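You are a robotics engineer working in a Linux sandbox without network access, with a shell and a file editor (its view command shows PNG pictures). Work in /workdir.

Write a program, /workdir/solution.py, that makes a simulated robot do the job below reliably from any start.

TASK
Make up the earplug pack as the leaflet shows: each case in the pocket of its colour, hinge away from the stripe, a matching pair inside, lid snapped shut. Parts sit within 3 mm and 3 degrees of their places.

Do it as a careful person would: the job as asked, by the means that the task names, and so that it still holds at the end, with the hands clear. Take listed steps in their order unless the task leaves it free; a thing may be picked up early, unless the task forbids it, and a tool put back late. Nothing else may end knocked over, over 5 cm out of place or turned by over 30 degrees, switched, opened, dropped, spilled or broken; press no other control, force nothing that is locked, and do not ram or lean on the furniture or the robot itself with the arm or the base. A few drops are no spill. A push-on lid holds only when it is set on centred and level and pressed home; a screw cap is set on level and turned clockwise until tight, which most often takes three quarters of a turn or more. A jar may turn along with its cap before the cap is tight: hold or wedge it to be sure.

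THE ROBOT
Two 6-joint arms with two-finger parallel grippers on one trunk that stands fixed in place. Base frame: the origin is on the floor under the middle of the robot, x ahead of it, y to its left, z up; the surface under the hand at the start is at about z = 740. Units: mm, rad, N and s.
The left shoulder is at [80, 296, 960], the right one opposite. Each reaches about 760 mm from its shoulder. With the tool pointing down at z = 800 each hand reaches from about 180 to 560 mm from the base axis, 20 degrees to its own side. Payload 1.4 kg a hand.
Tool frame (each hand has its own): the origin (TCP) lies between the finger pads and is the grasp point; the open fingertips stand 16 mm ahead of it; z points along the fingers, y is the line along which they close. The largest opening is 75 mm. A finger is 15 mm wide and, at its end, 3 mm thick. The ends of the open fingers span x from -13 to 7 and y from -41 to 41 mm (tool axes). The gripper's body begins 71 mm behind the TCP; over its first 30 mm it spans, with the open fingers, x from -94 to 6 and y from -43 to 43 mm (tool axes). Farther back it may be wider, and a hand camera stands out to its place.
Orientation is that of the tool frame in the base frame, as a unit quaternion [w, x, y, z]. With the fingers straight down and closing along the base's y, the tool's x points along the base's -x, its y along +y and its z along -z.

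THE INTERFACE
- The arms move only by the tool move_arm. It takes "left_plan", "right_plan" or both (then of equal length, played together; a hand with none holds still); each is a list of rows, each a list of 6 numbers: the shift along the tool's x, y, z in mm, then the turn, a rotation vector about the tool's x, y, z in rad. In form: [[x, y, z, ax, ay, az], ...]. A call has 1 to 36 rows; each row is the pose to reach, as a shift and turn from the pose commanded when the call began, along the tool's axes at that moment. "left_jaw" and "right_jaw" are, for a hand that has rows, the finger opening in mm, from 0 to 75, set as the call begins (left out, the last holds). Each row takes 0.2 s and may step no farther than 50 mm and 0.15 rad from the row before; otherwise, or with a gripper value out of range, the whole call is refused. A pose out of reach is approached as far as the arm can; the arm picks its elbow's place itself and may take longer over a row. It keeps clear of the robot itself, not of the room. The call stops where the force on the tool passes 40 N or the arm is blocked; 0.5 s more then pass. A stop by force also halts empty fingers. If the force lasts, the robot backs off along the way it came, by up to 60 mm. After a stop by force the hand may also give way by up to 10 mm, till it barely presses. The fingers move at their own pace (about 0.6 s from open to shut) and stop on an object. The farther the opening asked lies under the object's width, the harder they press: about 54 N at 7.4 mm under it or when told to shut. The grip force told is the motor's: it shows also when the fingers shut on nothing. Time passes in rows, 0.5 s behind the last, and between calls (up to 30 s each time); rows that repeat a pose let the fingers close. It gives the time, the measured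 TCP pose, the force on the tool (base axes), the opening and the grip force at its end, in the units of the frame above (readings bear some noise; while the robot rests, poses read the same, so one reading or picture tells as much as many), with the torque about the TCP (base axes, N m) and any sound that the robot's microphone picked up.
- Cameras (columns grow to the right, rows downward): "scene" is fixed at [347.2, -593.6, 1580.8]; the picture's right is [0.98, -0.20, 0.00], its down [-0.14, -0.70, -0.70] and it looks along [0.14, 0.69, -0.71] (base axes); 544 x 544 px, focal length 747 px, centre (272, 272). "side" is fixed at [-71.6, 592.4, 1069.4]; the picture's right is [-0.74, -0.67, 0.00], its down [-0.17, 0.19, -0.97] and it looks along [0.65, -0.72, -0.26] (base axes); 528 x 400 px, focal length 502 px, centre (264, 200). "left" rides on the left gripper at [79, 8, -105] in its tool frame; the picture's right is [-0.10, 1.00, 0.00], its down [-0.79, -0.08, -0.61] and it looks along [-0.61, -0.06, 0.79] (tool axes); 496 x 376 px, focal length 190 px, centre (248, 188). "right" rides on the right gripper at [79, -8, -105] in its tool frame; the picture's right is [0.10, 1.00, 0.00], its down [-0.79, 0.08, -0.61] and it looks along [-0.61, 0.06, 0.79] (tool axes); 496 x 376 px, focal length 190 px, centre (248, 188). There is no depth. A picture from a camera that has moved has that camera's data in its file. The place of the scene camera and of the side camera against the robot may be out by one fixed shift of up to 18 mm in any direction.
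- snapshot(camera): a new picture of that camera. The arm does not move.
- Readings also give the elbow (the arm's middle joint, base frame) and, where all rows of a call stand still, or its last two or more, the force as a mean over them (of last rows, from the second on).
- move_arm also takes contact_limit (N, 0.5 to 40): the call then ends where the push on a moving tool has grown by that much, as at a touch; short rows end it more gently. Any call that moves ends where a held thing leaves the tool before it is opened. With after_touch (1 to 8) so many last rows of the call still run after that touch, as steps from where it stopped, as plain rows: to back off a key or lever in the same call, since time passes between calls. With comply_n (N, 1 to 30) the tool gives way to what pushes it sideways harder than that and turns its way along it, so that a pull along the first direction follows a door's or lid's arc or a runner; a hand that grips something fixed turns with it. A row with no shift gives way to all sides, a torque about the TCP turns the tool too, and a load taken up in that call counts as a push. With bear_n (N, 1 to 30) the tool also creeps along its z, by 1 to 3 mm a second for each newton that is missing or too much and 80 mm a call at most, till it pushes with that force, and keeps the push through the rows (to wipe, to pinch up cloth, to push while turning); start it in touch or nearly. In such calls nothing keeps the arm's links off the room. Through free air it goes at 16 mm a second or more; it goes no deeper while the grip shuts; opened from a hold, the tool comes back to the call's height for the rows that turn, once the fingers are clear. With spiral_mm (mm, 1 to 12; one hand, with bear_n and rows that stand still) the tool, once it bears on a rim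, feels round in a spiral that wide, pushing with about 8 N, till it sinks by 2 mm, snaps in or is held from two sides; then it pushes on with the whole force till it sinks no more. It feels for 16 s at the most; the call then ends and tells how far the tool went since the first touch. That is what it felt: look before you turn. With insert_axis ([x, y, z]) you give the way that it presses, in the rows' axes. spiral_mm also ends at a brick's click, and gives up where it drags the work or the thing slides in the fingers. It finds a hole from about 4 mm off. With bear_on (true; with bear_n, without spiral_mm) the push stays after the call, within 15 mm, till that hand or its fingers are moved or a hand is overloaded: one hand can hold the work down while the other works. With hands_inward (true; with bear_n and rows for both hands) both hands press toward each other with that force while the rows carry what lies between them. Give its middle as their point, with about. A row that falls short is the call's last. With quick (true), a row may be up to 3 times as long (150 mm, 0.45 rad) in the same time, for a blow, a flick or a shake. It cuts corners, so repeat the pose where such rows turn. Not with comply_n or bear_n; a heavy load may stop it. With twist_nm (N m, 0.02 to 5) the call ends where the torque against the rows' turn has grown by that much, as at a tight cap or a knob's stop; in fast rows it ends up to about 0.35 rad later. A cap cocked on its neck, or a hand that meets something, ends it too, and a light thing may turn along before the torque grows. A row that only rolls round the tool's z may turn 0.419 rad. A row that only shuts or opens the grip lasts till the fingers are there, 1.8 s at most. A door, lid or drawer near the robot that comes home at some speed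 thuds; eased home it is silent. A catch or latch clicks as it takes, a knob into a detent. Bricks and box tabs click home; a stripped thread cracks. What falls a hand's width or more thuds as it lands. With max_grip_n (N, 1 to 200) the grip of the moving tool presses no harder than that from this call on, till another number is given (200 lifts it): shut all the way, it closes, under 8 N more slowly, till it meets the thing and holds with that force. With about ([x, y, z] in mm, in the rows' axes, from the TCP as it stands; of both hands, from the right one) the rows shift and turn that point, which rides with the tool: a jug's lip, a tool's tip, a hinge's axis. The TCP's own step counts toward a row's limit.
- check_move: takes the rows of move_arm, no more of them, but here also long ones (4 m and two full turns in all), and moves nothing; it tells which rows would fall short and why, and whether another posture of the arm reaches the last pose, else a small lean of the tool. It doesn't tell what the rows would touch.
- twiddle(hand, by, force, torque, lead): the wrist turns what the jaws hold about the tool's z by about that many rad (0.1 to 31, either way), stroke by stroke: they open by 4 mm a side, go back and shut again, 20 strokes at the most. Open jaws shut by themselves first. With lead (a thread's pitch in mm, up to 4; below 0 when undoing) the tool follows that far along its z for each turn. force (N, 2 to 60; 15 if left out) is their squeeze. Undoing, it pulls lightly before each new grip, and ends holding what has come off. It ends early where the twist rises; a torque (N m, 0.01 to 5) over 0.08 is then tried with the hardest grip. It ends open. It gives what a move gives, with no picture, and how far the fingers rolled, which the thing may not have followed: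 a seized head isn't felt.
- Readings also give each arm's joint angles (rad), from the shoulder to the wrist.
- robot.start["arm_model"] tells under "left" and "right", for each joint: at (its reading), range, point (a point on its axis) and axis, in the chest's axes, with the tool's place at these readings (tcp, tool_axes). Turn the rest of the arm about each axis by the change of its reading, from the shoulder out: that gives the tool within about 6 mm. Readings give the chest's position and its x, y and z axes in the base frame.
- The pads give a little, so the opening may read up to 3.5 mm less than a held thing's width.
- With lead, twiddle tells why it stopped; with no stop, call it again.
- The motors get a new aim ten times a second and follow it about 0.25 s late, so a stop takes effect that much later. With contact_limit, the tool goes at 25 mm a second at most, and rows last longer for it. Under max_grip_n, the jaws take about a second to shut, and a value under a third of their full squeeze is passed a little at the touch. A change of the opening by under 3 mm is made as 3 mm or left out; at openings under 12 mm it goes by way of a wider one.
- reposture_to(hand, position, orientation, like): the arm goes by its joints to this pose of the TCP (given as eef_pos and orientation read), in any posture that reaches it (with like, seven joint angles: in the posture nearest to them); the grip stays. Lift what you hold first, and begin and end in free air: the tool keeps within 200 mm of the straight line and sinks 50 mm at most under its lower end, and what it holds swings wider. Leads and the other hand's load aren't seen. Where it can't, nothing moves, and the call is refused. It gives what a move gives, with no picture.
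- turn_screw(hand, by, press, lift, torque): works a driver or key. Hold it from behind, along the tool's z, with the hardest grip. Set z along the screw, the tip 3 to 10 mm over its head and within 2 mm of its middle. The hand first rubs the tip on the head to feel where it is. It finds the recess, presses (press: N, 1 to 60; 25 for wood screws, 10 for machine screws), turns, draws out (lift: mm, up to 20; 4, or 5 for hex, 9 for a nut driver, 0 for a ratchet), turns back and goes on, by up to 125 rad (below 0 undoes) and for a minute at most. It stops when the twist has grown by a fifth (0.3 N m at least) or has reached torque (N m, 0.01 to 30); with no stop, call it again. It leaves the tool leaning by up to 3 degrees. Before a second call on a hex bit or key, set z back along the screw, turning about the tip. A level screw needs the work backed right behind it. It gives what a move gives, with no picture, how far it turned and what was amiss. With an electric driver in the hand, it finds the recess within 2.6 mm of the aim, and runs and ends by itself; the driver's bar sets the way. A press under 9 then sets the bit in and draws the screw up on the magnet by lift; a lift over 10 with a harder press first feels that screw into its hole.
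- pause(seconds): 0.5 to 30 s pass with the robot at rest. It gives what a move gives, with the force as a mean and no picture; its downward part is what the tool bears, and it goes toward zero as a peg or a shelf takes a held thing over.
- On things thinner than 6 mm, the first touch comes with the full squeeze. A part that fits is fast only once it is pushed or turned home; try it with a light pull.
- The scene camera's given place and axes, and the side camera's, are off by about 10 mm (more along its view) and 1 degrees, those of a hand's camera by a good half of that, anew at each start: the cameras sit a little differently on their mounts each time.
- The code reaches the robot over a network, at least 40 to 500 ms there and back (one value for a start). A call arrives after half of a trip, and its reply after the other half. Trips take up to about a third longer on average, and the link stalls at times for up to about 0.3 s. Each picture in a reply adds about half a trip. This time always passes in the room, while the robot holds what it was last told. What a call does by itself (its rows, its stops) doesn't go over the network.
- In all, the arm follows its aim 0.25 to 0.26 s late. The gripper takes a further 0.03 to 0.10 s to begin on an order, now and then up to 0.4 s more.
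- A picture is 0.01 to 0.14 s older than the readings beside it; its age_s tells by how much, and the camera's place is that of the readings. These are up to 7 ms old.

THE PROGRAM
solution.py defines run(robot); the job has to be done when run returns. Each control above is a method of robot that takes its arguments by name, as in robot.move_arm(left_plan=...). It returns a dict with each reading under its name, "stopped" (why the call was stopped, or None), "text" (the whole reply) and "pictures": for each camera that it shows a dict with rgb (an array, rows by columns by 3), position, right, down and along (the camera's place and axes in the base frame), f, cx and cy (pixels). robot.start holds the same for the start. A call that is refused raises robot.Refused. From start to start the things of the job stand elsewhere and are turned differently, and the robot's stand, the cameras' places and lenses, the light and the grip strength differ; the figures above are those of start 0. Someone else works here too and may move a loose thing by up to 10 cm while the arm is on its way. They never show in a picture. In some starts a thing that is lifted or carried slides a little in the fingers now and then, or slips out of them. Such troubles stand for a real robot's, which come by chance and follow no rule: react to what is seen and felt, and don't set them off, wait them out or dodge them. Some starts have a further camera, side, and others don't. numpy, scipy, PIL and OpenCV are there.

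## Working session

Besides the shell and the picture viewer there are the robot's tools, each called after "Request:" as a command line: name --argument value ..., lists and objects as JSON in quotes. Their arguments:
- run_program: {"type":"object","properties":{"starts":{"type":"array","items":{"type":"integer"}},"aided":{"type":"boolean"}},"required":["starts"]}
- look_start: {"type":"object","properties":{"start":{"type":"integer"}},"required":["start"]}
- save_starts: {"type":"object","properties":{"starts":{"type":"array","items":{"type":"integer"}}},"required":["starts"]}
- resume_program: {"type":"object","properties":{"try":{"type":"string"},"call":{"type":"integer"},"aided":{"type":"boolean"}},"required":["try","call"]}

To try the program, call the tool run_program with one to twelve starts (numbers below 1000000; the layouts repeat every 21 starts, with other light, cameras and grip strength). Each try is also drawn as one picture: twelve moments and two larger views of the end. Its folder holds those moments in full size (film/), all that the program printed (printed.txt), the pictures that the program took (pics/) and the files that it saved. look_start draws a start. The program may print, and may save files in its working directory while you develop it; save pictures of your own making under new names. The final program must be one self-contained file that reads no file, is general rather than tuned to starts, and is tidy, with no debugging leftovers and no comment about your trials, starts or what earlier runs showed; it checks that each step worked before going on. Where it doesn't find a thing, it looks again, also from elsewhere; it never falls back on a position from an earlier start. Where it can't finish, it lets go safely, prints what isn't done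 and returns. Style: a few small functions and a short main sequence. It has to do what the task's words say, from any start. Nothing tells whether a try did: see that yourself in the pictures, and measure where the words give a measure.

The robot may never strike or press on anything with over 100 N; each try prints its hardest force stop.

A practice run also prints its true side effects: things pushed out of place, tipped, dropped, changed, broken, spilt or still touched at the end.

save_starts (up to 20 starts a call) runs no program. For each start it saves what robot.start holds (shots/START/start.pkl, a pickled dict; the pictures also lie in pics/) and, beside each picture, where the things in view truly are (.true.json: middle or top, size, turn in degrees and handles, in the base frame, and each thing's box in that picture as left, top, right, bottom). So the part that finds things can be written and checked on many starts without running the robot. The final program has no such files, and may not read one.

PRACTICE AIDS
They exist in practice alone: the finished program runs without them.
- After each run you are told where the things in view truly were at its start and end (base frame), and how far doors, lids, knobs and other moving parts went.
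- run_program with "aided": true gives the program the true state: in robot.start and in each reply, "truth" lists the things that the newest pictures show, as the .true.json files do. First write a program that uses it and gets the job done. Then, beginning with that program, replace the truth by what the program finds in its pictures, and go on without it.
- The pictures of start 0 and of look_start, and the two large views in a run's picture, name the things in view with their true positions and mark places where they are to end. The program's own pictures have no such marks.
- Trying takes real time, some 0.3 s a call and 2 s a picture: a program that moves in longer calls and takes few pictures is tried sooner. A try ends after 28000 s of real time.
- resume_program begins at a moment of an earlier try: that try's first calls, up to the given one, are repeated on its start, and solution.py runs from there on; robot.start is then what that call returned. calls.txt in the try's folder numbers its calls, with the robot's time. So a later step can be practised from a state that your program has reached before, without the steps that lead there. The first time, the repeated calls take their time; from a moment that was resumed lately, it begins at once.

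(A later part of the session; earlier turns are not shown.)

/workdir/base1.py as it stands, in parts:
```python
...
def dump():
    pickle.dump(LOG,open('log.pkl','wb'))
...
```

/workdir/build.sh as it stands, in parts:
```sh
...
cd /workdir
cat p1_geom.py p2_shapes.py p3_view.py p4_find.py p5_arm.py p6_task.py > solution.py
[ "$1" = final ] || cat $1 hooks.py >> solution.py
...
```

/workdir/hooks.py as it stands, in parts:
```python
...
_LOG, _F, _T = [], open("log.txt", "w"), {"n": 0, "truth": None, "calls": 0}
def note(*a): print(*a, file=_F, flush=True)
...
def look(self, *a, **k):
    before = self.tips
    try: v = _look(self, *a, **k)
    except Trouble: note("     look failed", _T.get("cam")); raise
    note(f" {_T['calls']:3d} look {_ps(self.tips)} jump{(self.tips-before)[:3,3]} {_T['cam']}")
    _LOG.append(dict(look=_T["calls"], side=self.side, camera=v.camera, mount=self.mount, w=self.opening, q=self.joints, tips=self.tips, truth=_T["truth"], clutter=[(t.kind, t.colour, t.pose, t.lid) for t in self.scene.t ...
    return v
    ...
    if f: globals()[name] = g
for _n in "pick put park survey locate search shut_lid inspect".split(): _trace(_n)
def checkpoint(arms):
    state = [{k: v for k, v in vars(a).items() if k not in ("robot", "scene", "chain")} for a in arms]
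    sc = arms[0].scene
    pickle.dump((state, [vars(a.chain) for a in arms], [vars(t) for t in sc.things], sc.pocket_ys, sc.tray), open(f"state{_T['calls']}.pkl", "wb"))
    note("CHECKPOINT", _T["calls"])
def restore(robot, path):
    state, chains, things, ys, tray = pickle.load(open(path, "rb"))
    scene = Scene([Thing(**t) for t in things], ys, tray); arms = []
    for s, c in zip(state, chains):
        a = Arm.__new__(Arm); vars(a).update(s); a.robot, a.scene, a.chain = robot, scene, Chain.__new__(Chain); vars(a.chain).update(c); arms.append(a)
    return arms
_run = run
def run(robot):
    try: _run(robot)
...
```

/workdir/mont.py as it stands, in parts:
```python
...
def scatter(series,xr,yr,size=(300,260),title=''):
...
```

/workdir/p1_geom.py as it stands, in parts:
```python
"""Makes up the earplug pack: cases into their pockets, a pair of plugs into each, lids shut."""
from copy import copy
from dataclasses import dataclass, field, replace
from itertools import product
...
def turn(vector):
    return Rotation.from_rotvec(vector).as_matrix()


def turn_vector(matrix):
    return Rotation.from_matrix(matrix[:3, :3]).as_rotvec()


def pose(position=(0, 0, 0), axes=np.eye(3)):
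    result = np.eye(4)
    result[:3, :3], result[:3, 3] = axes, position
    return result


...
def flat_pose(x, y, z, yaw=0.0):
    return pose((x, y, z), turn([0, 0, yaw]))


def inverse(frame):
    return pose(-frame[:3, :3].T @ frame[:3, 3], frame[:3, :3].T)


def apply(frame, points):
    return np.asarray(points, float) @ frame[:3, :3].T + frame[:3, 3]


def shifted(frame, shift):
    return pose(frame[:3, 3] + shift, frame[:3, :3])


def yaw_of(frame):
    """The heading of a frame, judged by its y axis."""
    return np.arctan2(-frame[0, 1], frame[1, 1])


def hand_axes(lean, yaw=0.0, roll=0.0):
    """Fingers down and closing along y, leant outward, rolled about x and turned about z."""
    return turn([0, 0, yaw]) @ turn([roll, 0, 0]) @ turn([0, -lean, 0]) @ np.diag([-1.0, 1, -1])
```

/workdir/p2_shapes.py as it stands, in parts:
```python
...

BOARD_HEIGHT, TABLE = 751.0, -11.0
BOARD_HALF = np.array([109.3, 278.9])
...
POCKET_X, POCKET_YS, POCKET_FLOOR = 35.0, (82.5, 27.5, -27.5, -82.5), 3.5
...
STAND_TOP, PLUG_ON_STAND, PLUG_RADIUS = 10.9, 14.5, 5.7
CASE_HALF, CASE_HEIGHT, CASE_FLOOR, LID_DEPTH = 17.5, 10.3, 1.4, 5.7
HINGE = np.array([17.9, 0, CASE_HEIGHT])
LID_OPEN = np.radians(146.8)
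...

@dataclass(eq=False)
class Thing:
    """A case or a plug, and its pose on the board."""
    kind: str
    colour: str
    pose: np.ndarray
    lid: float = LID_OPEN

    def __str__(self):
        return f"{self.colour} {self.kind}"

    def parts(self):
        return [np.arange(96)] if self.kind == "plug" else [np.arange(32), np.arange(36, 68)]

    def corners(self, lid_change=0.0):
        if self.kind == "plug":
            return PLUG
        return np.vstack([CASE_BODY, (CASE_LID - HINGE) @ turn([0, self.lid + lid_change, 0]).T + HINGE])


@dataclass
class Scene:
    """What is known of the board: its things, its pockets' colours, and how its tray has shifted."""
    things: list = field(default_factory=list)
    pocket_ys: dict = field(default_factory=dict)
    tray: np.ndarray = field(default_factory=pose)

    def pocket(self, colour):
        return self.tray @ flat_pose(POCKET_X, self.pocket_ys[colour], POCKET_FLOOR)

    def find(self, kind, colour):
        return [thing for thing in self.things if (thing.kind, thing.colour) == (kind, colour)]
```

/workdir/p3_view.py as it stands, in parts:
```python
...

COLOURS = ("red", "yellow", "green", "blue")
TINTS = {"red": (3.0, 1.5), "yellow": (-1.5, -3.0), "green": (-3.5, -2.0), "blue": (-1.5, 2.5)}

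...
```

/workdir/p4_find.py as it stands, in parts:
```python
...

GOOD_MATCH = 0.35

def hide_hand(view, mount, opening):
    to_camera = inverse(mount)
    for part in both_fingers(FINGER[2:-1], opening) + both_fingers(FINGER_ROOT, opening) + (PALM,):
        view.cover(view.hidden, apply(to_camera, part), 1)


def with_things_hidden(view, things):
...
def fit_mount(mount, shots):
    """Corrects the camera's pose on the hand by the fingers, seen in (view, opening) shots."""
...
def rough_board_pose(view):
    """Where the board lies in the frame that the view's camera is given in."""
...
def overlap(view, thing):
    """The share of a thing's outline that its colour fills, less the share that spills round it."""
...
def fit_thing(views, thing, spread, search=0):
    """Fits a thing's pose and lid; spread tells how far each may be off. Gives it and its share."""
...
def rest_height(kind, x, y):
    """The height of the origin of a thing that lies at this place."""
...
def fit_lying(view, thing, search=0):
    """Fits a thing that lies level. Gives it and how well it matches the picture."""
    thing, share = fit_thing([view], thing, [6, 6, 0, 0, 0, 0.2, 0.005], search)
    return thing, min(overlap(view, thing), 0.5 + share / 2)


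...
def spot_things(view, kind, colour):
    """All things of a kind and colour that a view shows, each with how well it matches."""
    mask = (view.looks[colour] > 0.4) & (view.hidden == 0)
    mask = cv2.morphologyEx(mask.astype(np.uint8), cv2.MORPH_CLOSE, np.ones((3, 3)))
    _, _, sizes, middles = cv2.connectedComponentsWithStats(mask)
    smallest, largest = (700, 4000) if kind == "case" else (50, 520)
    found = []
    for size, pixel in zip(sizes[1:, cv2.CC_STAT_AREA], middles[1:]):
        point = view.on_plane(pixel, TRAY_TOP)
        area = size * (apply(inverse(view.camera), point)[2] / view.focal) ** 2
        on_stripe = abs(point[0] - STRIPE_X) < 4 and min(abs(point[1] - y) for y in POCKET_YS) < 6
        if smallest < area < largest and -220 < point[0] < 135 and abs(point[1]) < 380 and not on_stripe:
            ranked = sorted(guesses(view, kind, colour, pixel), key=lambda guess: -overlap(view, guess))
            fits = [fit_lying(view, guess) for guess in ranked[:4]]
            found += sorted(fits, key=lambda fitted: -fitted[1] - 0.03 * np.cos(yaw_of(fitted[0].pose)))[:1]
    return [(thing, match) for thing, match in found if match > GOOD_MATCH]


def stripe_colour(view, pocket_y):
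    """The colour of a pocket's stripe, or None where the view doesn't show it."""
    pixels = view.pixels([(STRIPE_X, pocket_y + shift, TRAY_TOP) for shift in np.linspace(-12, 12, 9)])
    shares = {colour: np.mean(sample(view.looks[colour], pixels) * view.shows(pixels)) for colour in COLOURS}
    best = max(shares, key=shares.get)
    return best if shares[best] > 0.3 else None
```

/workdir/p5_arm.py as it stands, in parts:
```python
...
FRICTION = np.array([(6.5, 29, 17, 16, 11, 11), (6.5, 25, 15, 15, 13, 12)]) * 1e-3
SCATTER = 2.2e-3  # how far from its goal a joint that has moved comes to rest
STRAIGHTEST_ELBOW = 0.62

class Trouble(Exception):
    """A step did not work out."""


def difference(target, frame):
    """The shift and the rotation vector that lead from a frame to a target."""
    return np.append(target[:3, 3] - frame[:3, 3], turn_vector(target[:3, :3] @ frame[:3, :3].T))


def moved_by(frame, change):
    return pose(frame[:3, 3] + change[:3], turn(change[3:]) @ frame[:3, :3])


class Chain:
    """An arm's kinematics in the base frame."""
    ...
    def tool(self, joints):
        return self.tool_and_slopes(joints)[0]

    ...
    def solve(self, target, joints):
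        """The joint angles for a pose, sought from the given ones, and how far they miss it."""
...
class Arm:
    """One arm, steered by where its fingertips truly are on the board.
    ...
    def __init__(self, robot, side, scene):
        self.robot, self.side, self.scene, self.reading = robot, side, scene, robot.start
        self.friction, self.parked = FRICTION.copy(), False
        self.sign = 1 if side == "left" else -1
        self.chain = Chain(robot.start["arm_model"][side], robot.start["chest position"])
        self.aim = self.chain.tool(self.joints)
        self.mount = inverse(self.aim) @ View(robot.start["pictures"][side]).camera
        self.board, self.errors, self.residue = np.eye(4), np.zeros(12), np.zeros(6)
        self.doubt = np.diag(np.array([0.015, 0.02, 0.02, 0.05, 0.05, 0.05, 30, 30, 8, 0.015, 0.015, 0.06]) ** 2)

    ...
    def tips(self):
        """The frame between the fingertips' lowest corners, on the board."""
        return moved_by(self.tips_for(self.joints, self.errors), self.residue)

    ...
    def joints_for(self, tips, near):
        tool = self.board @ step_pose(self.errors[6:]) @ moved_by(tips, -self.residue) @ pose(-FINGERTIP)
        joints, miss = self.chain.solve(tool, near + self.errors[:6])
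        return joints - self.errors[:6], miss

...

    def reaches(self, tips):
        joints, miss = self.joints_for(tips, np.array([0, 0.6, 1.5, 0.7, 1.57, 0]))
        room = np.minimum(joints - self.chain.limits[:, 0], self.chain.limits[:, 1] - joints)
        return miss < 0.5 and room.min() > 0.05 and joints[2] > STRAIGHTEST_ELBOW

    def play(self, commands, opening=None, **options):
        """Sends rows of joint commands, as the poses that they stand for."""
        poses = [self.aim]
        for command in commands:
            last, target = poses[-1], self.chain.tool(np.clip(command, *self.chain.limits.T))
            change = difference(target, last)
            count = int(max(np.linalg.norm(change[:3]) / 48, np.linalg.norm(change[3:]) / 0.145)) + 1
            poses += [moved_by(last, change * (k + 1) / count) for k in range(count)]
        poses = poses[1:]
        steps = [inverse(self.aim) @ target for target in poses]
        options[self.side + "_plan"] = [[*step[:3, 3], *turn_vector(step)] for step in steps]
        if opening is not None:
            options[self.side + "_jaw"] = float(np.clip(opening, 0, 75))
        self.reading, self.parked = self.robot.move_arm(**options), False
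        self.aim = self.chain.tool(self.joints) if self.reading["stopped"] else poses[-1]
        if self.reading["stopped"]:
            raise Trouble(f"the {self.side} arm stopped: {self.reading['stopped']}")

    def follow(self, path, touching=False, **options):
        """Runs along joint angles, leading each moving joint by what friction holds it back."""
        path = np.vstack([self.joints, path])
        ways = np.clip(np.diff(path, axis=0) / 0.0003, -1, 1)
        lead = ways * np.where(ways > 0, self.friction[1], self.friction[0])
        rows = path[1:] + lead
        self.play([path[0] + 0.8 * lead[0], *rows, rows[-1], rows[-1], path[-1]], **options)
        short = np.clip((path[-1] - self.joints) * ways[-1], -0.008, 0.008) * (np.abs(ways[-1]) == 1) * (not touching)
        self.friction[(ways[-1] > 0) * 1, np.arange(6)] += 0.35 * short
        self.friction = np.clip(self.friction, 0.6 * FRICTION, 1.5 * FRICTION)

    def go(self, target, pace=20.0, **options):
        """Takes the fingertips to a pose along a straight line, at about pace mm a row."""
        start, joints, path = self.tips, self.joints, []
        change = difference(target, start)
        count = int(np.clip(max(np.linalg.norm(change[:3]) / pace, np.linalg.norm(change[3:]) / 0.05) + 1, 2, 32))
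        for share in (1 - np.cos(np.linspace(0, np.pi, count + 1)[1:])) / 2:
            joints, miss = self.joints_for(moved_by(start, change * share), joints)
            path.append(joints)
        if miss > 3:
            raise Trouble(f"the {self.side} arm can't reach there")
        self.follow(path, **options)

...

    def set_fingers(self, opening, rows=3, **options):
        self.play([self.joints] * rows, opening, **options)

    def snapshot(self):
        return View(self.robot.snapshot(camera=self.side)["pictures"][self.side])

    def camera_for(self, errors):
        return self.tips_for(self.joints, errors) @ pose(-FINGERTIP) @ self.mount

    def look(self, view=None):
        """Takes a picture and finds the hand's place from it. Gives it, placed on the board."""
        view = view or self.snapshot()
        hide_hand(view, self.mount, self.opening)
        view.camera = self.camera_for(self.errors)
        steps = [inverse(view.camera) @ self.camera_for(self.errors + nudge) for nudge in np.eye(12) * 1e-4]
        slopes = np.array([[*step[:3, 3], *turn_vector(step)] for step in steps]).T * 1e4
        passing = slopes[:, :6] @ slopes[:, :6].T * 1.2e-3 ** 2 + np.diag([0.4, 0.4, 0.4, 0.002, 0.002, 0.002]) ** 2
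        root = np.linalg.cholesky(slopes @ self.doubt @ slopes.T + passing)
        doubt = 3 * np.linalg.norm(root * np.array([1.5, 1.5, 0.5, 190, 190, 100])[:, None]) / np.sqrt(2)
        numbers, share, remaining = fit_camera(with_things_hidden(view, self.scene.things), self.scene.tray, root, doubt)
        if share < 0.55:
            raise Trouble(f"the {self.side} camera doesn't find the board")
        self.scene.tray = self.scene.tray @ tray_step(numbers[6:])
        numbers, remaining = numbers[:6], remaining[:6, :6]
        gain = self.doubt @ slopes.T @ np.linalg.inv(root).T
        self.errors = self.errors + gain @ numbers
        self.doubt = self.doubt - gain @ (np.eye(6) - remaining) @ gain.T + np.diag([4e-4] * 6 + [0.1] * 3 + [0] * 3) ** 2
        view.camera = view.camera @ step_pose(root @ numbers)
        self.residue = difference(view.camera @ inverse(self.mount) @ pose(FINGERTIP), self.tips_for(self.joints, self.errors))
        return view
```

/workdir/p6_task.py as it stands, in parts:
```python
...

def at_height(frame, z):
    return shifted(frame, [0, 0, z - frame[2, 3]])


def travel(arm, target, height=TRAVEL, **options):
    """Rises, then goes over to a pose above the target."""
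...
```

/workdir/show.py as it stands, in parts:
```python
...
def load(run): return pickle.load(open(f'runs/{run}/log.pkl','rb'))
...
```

```bash
cd /workdir && cp p6_task.py old_p6.py && python - <<'E'
def sub(path, pairs):
    s=open(path).read()
    for a,b in pairs:
        assert s.count(a)==1,(path,a,s.count(a))
        s=s.replace(a,b)
    open(path,'w').write(s)
def between(path,a,b):
    s=open(path).read();i=s.index(a);return s[i:s.index(b,i)] if b else s[i:]
sub('p2_shapes.py',[('17.5, 10.3, 1.4, 5.7','17.5, 10.3, 2.4, 5.7'),
('''    lid: float = LID_OPEN

''','''    lid: float = LID_OPEN
    lost: bool = False

'''),
(between('p2_shapes.py','@dataclass\nclass Scene',None),'''class Scene:
    """What is known of the board: its things, its pockets' colours, and how its tray has shifted."""

    def __init__(self):
        self.cases = {colour: Thing("case", colour, pose(), lost=True) for colour in COLOURS}
        self.plugs = {colour: [Thing("plug", colour, pose(), lost=True) for _ in range(2)] for colour in COLOURS}
        self.things = list(self.cases.values()) + sum(self.plugs.values(), [])
        self.pocket_ys, self.tray = {}, pose()

    def known(self, but=None):
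        return [thing for thing in self.things if not thing.lost and thing is not but]

    def pocket(self, colour):
        return self.tray @ flat_pose(POCKET_X, self.pocket_ys[colour], POCKET_FLOOR)
'''),
('BOARD_HEIGHT, TABLE =','COLOURS = ("red", "yellow", "green", "blue")\nBOARD_HEIGHT, TABLE =')])
sub('p3_view.py',[('COLOURS = ("red", "yellow", "green", "blue")\n','')])
sub('p1_geom.py',[('dataclass, field, replace','dataclass, replace'),('def yaw_of','def at_height(frame, z):\n    return shifted(frame, [0, 0, z - frame[2, 3]])\n\n\ndef yaw_of')])
sub('p5_arm.py',[
(between('p5_arm.py','SCATTER =','\n\n\nclass Trouble'),'''SCATTER = np.array([2, 4.5, 9, 5.5, 2, 2]) * 1e-3  # how far from its goal a joint that has moved comes to rest
STIFFNESS = np.array([80, 80, 80, 20, 20, 10]) * 1e3  # N mm per rad
SHOULDER = np.eye(6)[1]
JOINT_DOUBT, BOARD_DOUBT = [0.015, 0.02, 0.02, 0.05, 0.05, 0.05], [30, 30, 8, 0.015, 0.015, 0.06]'''),
('self.friction, self.parked = FRICTION.copy(), False','self.friction, self.parked, self.sees_board = FRICTION.copy(), False, False'),
('np.diag(np.array([0.015, 0.02, 0.02, 0.05, 0.05, 0.05, 30, 30, 8, 0.015, 0.015, 0.06]) ** 2)','np.diag(JOINT_DOUBT + BOARD_DOUBT) ** 2'),
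('def reaches(self, tips):','def reaches(self, tips, straightest_elbow=0.62):'),('joints[2] > STRAIGHTEST_ELBOW','joints[2] > straightest_elbow'),
(between('p5_arm.py','        poses = poses[1:]','    def follow'),'''        if opening is not None:
            options[self.side + "_jaw"] = float(np.clip(opening, 0, 75))
        for first in range(1, len(poses), 36):
            steps = [inverse(self.aim) @ target for target in poses[first:first + 36]]
            options[self.side + "_plan"] = [[*step[:3, 3], *turn_vector(step)] for step in steps]
            self.reading, self.parked = self.robot.move_arm(**options), False
            self.aim = self.chain.tool(self.joints) if self.reading["stopped"] else self.aim @ steps[-1]
            if self.reading["stopped"]:
                raise Trouble(f"the {self.side} arm stopped: {self.reading['stopped']}")

'''),
(between('p5_arm.py','    def go(self','    def set_fingers'),'''    def trace(self, poses, **options):
        """Takes the fingertips through poses that lie close together."""
        joints, path = self.joints, []
        for target in poses:
            joints, miss = self.joints_for(target, joints)
            path.append(joints)
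        if miss > 3:
            raise Trouble(f"the {self.side} arm can't reach there")
        self.follow(path, **options)

    def go(self, target, pace=20.0, **options):
        """Takes the fingertips to a pose along a straight line, at about pace mm a row."""
        change = difference(target, self.tips)
        count = int(np.clip(max(np.linalg.norm(change[:3]) / pace, np.linalg.norm(change[3:]) / 0.05) + 1, 2, 32))
        shares = (1 - np.cos(np.linspace(0, np.pi, count + 1)[1:])) / 2
        self.trace([moved_by(self.tips, change * share) for share in shares], **options)

    def nudge(self, change, weights):
        """Makes a small change of pose with just those joints whose scatter is worth it."""
        slopes, wanted = weights @ self.slopes(self.joints), weights @ change
        choices = []
        for used in list(product((0, 1), repeat=6))[1:]:
            part = slopes * used
            step = np.linalg.solve(part.T @ part + 400 * np.eye(6), part.T @ wanted)
            choices.append((np.sum((wanted - part @ step) ** 2) + 0.4 * np.sum((SCATTER * part) ** 2), step))
        step = min(choices, key=lambda choice: choice[0])[1]
        self.follow(self.joints + np.outer([0.5, 1], step))

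    def swing(self, joints):
        """How the fingertips' frame changes with each millimetre that the shoulder alone raises it."""
        change = self.slopes(joints) @ SHOULDER
        return change / change[2]

    def lower(self, depth):
        """Lowers the fingertips by the shoulder alone, so that the other joints add no scatter."""
        step = -depth * SHOULDER / (self.slopes(self.joints)[2] @ SHOULDER)
        count = int(abs(depth) / 3) + 1
        self.follow(self.joints + np.outer(np.arange(1, count + 1) / count, step), touching=True)

    def press(self, force):
        """Presses straight down on what the fingertips touch, then eases off."""
        strain = self.slopes(self.joints)[2] * -force / STIFFNESS
        self.play(self.joints + np.outer([0.25, 0.5, 0.7, 0.85, 1, 1, 1, 0.7, 0.35, 0], strain))

'''),
('''    def look(self, view=None):
        """Takes a picture and finds the hand's place from it. Gives it, placed on the board."""
        view = view or self.snapshot()
        hide_hand(view, self.mount, self.opening)
''','''    def find_board(self):
        """Finds the board afresh, wherever it lies in the camera's view."""
        self.board, self.errors[6:], self.residue = np.eye(4), 0, np.zeros(6)
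        self.doubt = np.diag(JOINT_DOUBT + BOARD_DOUBT) ** 2
        view = self.snapshot()
        hide_hand(view, self.mount, self.opening)
        view.camera = self.camera_for(self.errors)
        self.board = rough_board_pose(view)
        return self.look(view)

    def look(self, view=None):
        """Takes a picture and finds the hand's place from it. Gives it, placed on the board."""
        view = view or self.snapshot()
        hide_hand(view, self.mount, self.opening)
'''),
('self.scene.things), self.scene.tray, root, doubt)\n        if share < 0.55:','self.scene.known()), self.scene.tray, root, doubt)\n        self.sees_board = share > 0.62\n        if not self.sees_board:'),
])
sub('p4_find.py',[('GOOD_MATCH = 0.35','GOOD_MATCH, CLEAR_MATCH = 0.4, 0.62'),
('and -220 < point[0] < 135 and abs(point[1]) < 380 and not on_stripe:','and -220 < point[0] < 135 and abs(point[1] - view.camera[1, 3]) < 170 and not on_stripe:'),
('    return [(thing, match) for thing, match in found if match > GOOD_MATCH]\n','''    return found


def sight(view, thing, scene):
    """Finds a thing in a view, at its last place or else anywhere. Tells whether it is there."""
    view = with_things_hidden(view, [other for other in scene.known(but=thing) if other.colour == thing.colour])
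    found = [] if thing.lost else [fit_lying(view, thing)]
    if not found or found[0][1] < CLEAR_MATCH:
        found += spot_things(view, thing.kind, thing.colour)
    best, match = max(found + [(thing, 0.0)], key=lambda fitted: fitted[1])
    thing.pose, thing.lost = best.pose if match > GOOD_MATCH else thing.pose, match <= GOOD_MATCH
    return not thing.lost
''')])
E
cat > p6_hand.py <<'E'


# ---------------------------------------------------------------- picking, placing and shutting

TRAVEL = 42.0  # the fingertips' height on the way
HOVER = 11.0  # how far above its place a thing is lined up


@dataclass
class Handling:
    """How a kind of thing is held."""
    point: tuple  # where on it the fingertips go
    leeway: tuple  # how far from there they may be
    ready: float  # the opening on the way down to it
    width: float  # the opening that the fingers read on it
    squeeze: float
    release: float  # the opening that lets it go


HANDLING = {"case": Handling((-3, 0, 5.9), (2.5, 1.2, 0.9), 47, 34.3, 15, 42),
            "plug": Handling((-5.5, 0, -1.3), (2.0, 0.9, 0.7), 21, 10.7, 10, 13.8)}


def weights_for(leeway, swing=np.zeros(6)):
    """Weighs a change of pose by its leeway, as it will stand after a swing has undone its height."""
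    shear = np.eye(6) - np.outer(swing * [1, 1, 0, 1, 1, 1], np.eye(6)[2])
    return shear / np.array([*leeway, *np.radians([2.5, 3, 1.5])])[:, None]


def rise(arm, height=TRAVEL):
    if arm.tips[2, 3] < height - 8:
        arm.go(at_height(arm.tips, height), pace=10)


def travel(arm, target, height=TRAVEL, **options):
    """Rises, then goes over to a pose above the target."""
    rise(arm)
    arm.go(at_height(target, height), **options)


def settle(arm, aim, weights):
    """Corrects the hand until it is where aim(), which looks anew each time, wants it."""
    for tries in range(10):
        change = difference(aim(), arm.tips)
        if np.abs(weights @ change).max() < 1 + 0.1 * tries:
            return
        arm.nudge(change, weights)
    raise Trouble(f"the {arm.side} hand doesn't get to its place")


def holds(arm, thing):
    return abs(arm.opening - HANDLING[thing.kind].width) < 2.5


def pick(arm, thing, grip):
    """Grips a thing. Gives its pose in the fingertips' frame."""
    how = HANDLING[thing.kind]

    def aim():
        before = thing.pose
        if not sight(arm.look(), thing, arm.scene):
            raise Trouble(f"the {thing} isn't where it was")
        change = difference(thing.pose, before)
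        if np.linalg.norm(change[:3]) > 5 or abs(change[5]) > 0.3:
            raise Trouble(f"the {thing} has moved")
        return thing.pose @ grip

    travel(arm, thing.pose @ grip, opening=how.ready)
    arm.go(shifted(aim(), [0, 0, 0.5]), pace=8)
    settle(arm, aim, weights_for(how.leeway))
    offset = inverse(thing.pose) @ arm.tips
    flip = turn([0, 0, yaw_of(grip)])
    fingers = flip.T @ offset[:3, 2]
    arm.set_fingers(0, rows=6, max_grip_n=how.squeeze)
    if not holds(arm, thing):
        arm.set_fingers(how.ready)
        raise Trouble(f"the fingers missed the {thing}")
    return inverse(pose(offset[:3, 3] * [1, 0, 1], flip @ hand_axes(np.arctan2(fingers[0], -fingers[2]))))


def held_pose(arm, thing, gripped):
    """Looks how a thing lies in the fingers, in case that it has slid since it was gripped."""
    thing.pose = arm.tips @ gripped
    view = arm.look()
    if not holds(arm, thing):
        raise Trouble(f"the {thing} has slipped out")
    thing.pose = arm.tips @ gripped
    if thing.kind == "case" or thing.pose[0, 3] < -30:
        thing.pose = fit_thing([view], thing, [0.15, 0.3, 1.0, 0.003, 0.02, 0.02, 0.005])[0].pose
    return inverse(arm.tips) @ thing.pose


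def put(arm, thing, held, goal, exact=True):
    """Sets a held thing down at goal(), and lets go once it bears on what is under it."""
    def aim(height):
        target = goal() @ inverse(held_pose(arm, thing, held))
        return moved_by(target, swing * height)

    target = goal() @ inverse(held)
    swing = arm.swing(arm.joints_for(target, arm.joints)[0])
    if thing.kind == "plug" and exact:
        travel(arm, shifted(target, [-40 - target[0, 3], 0, 0]))
        held = held_pose(arm, thing, held)
    travel(arm, moved_by(target, swing * HOVER))
    arm.go(aim(HOVER), pace=8)
    settle(arm, lambda: aim(HOVER), weights_for((1.0, 0.7, 3) if exact else (4, 4, 4), swing))
    gap = arm.tips[2, 3] - (goal() @ inverse(held))[2, 3]
    for _ in range(2):
        arm.lower(gap + 2)
        gap = -difference(aim(0), arm.tips)[2]
        if gap < 1.2:
            break
    if gap > 1.5 and exact:
        raise Trouble(f"the {thing} doesn't go down into its place")
    arm.set_fingers(HANDLING[thing.kind].release)
    thing.pose = goal()
    arm.lower(-8)
    rise(arm)


def lid_path(case, side, lean):
    """Poses for the shut fingers: from beside an open lid, in under it, and round its hinge."""
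    axes = hand_axes(lean, roll=-side * np.radians(45))
    angles = np.radians(np.r_[-4, -7, -9, np.linspace(-10, 156, 25)])
    radii = np.interp(angles, np.radians([-10, 60, 156]), [30, 25.5, 27])
    aside = np.r_[24, 20, 15, np.interp(angles[3:], np.radians([70, 130]), [11.5, 2])]
    points = HINGE + np.column_stack([radii * np.cos(angles), side * aside, radii * np.sin(angles)])
    return [case.pose @ pose(point, axes) for point in points]


def shut_lid(arm, case):
    """Swings a lid over with a fingertip and, without letting it spring back, presses it home."""
    paths = (lid_path(case, arm.sign, lean) for lean in np.radians([15, 20, 25, 30]))
    path = next((path for path in paths if arm.reaches(path[0], 0.85)), None)
    if not path:
        raise Trouble(f"the {arm.side} arm doesn't reach the lid of the {case}")

    def aim():
        arm.look()
        return path[0]

    travel(arm, path[0], height=TRAVEL + 12, opening=0)
    arm.go(aim(), pace=8)
    settle(arm, aim, weights_for((3, 2.5, 2.5)))
    arm.trace(path[1:], touching=True)
    arm.look()
    for force in (5, 9, 14, 20, 27):
        arm.press(force)
        arm.look()
        if "click" in arm.reading["text"]:
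            break
    rise(arm)
E
cat > p7_task.py <<'E'


# ---------------------------------------------------------------- the job

PLUG_SLOT, PLUG_PITCH = 7.4, 13.6
LOOKOUTS = [(x, y) for x in (-35, -130) for y in (210, 70, -70, -210)]
RESTING_PLACES = [(-55, 0), (-38, 90), (-38, -90), (-38, 170), (-38, -170)]


def park(arm):
    if not arm.parked:
        rise(arm)
        arm.go(inverse(arm.board) @ pose((340, 330 * arm.sign, 930), hand_axes(np.radians(10))), pace=25)
        arm.parked = True


def overview(arm, y=130, **options):
    arm.go(inverse(arm.board) @ pose((470, y * arm.sign, 890), hand_axes(np.radians(12))), **options)


def take_turn(arms, arm):
    """Clears the other arm away, and makes sure that this one knows where the board is."""
    for other in arms:
        if other is not arm:
            park(other)
    for y in (130, 210, 50):
        if not arm.sees_board:
            rise(arm)
            overview(arm, y)
            with suppress(Trouble):
                arm.find_board()
    if not arm.sees_board:
        raise Trouble("the board isn't to be seen")
    return arm


def nearest_arm(arms, place):
    return max(arms, key=lambda arm: arm.sign * apply(arm.board, place)[1])


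def view_from(arms, place):
    """Looks with the fingertips at a place: by the arm that is out if it can, as steeply as it can."""
    nearest = nearest_arm(arms, place)
    for arm, lean in product(sorted(arms, key=lambda arm: (arm.parked, arm is not nearest)), (12, 20, 28)):
        target = pose(place, hand_axes(np.radians(lean)))
        if arm.reaches(target):
            travel(take_turn(arms, arm), target, place[2])
            return arm.look()
    raise Trouble("no arm can look from there")


def calibrate(arm):
    """Finds the camera's place on the hand from the fingers, seen at two openings."""
    overview(arm, opening=45)
    shots = [(arm.snapshot(), arm.opening)]
    arm.set_fingers(75)
    arm.mount, _ = fit_mount(arm.mount, shots + [(arm.snapshot(), arm.opening)])


def survey(arms):
    """Has each arm look over its half of the board."""
    scene = arms[0].scene
    for arm in arms:
        calibrate(arm)
        with suppress(Trouble):
            arm.find_board()
        travel(take_turn(arms, arm) if not arm.sees_board else arm, pose((-35, 140 * arm.sign, 0), hand_axes(np.radians(16))), 110)
        view = arm.look()
        scene.pocket_ys.update({stripe_colour(view, y): y for y in POCKET_YS})
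        for thing in scene.things:
            if thing.lost:
                sight(view, thing, scene)
        park(arm)


def search(arms, thing):
    """Looks for a lost thing from one place after another, beginning near where it last was."""
    for x, y in sorted(LOOKOUTS, key=lambda place: np.hypot(*(thing.pose[:2, 3] - place))):
        if sight(view_from(arms, (x, y, 100)), thing, arms[0].scene):
            return
    raise Trouble(f"the {thing} isn't to be seen")


def resting_place(scene, thing):
    """A free place on the board where a thing can be set down and gripped anew."""
    def room(place):
        return min(45, *(np.hypot(*(apply(other.pose, other.corners())[:, :2] - place).T).min() for other in scene.known(but=thing)))

    x, y = max(RESTING_PLACES, key=room)
    return flat_pose(x, y, rest_height(thing.kind, x, y))


def plan(arms, thing, goal):
    """An arm, a grip and a target: the goal if one arm can bring the thing there, else a stop on the way."""
    stop = resting_place(arms[0].scene, thing)
    targets = [goal] + [stop @ flat_pose(0, 0, 0, yaw) for yaw in np.radians([0, 90, -90])]
    arms = sorted(arms, key=lambda arm: arm is not nearest_arm(arms, (thing.pose[:3, 3] + goal[:3, 3]) / 2))
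    for target, flip, elbow, lean, arm in product(targets, (0, np.pi), (0.85, 0.62), (25, 30, 35, 15, 5), arms):
        grip = pose(HANDLING[thing.kind].point, hand_axes(np.radians(lean), flip))
        if all(arm.reaches(at_height(place @ grip, z), elbow) for place in (target, thing.pose) for z in (5, TRAVEL)):
            return arm, grip, target
    raise Trouble(f"no arm reaches the {thing}")


def carry(arm, thing, grip, goal, exact):
    """Picks a thing and puts it down. If it doesn't go there, it is set down on the board."""
    held = pick(arm, thing, grip)
    try:
        put(arm, thing, held, goal, exact)
    except Trouble:
        thing.lost = True
        if holds(arm, thing):
            stop = resting_place(arm.scene, thing)
            put(arm, thing, held, lambda: stop, exact=False)
            thing.lost = False
        raise


def bring(arms, thing, goal):
    """Brings a thing to goal(), by way of stops on the board where one grip can't do it."""
    for _ in range(3):
        if thing.lost:
            search(arms, thing)
        final = goal()
        arm, grip, target = plan(arms, thing, final)
        carry(take_turn(arms, arm), thing, grip, goal if target is final else lambda: target, target is final)
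        if target is final:
            return
        park(arm)
    raise Trouble(f"the {thing} can't be turned to fit")


def is_seated(arms, case):
    """Looks at a case from two sides, and tells whether it sits in its pocket."""
    pocket = arms[0].scene.pocket(case.colour)
    views = [view_from(arms, (10, pocket[1, 3] + aside, 55)) for aside in (45, -45)]
    seen, share = fit_thing(views, replace(case, pose=pocket), [2, 2, 2, 0.05, 0.05, 0.05, 0.02])
    change = difference(seen.pose, arms[0].scene.pocket(case.colour))
    case.pose, case.lost = seen.pose, min(overlap(view, seen) for view in views) < GOOD_MATCH
    return not case.lost and np.all(np.abs(change) < [2, 2, 1.8, 0.06, 0.06, 0.05])


def seat_case(arms, colour):
    scene = arms[0].scene
    bring(arms, scene.cases[colour], lambda: scene.pocket(colour))
    if not is_seated(arms, scene.cases[colour]):
        raise Trouble(f"the {colour} case doesn't sit in its pocket")


def fill_case(arms, colour):
    scene = arms[0].scene
    case = scene.cases[colour]
    for plug, slot in zip(scene.plugs[colour], (PLUG_SLOT, PLUG_SLOT - PLUG_PITCH)):
        if plug.lost or np.abs(plug.pose - case.pose)[:2, 3].max() > 14:
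            bring(arms, plug, lambda: scene.pocket(colour) @ pose((0, slot, CASE_FLOOR + PLUG_RADIUS)))
            view_from(arms, (50, case.pose[1, 3], 55))


def shut_case(arms, colour):
    case = arms[0].scene.cases[colour]
    case.pose = arms[0].scene.pocket(colour)
    shut_lid(take_turn(arms, nearest_arm(arms, case.pose[:3, 3])), case)
    case.lid = 0.0
    if not is_seated(arms, case):
        case.lid = LID_OPEN
        raise Trouble(f"the {colour} case isn't shut")


def attempt(step, arms, colour, tries=5):
    """Repeats a step until it has worked. Gives what was last amiss if it never does."""
    for _ in range(tries):
        try:
            return step(arms, colour)
        except Trouble as trouble:
            amiss = trouble
    print(f"Not done: {amiss}.")


def run(robot):
    scene = Scene()
    arms = [Arm(robot, "left", scene), Arm(robot, "right", scene)]
    survey(arms)
    for step in (seat_case, fill_case):
        for colour in COLOURS:
            attempt(step, arms, colour)
        checkpoint(arms)
    def from_outside(colour):
        place = scene.pocket(colour)[:3, 3]
        side = nearest_arm(arms, place).sign
        return side, -side * place[1]
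    for colour in sorted(COLOURS, key=from_outside):
        attempt(shut_case, arms, colour, 2)
    for arm in arms:
        park(arm)
E
rm p6_task.py; sed -i 's/p6_task.py/p6_hand.py p7_task.py/' build.sh; sed -i 's/^from copy import copy/from contextlib import suppress\nfrom copy import copy/' p1_geom.py
python - <<'E'
s=open('/workdir/hooks.py').read()
a=s.index('def checkpoint');b=s.index('_run = run')
s=s[:a]+'''def checkpoint(arms):
    state = [{k: v for k, v in vars(a).items() if k not in ("robot", "scene", "chain")} for a in arms]
    sc = arms[0].scene
    pickle.dump((state, [vars(a.chain) for a in arms], [vars(t) for t in sc.things], sc.pocket_ys, sc.tray), open(f"state{_T['calls']}.pkl", "wb"))
    note("CHECKPOINT", _T["calls"])
def restore(robot, path):
    state, chains, things, ys, tray = pickle.load(open(path, "rb"))
    scene = Scene(); scene.pocket_ys, scene.tray = ys, tray; arms = []
    for t, v in zip(scene.things, things): vars(t).update(v)
    for s, c in zip(state, chains):
        a = Arm.__new__(Arm); vars(a).update(s); a.robot, a.scene, a.chain = robot, scene, Chain.__new__(Chain); vars(a.chain).update(c); arms.append(a)
    return arms
'''+s[b:]
s=s.replace('"pick put park survey locate search shut_lid inspect"','"pick put search shut_lid is_seated seat_case fill_case shut_case"')
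s=s.replace('for t in self.scene.things], tray','for t in self.scene.known()], tray')
open('/workdir/hooks.py','w').write(s)
E
./build.sh
```

```text
(no output)
```

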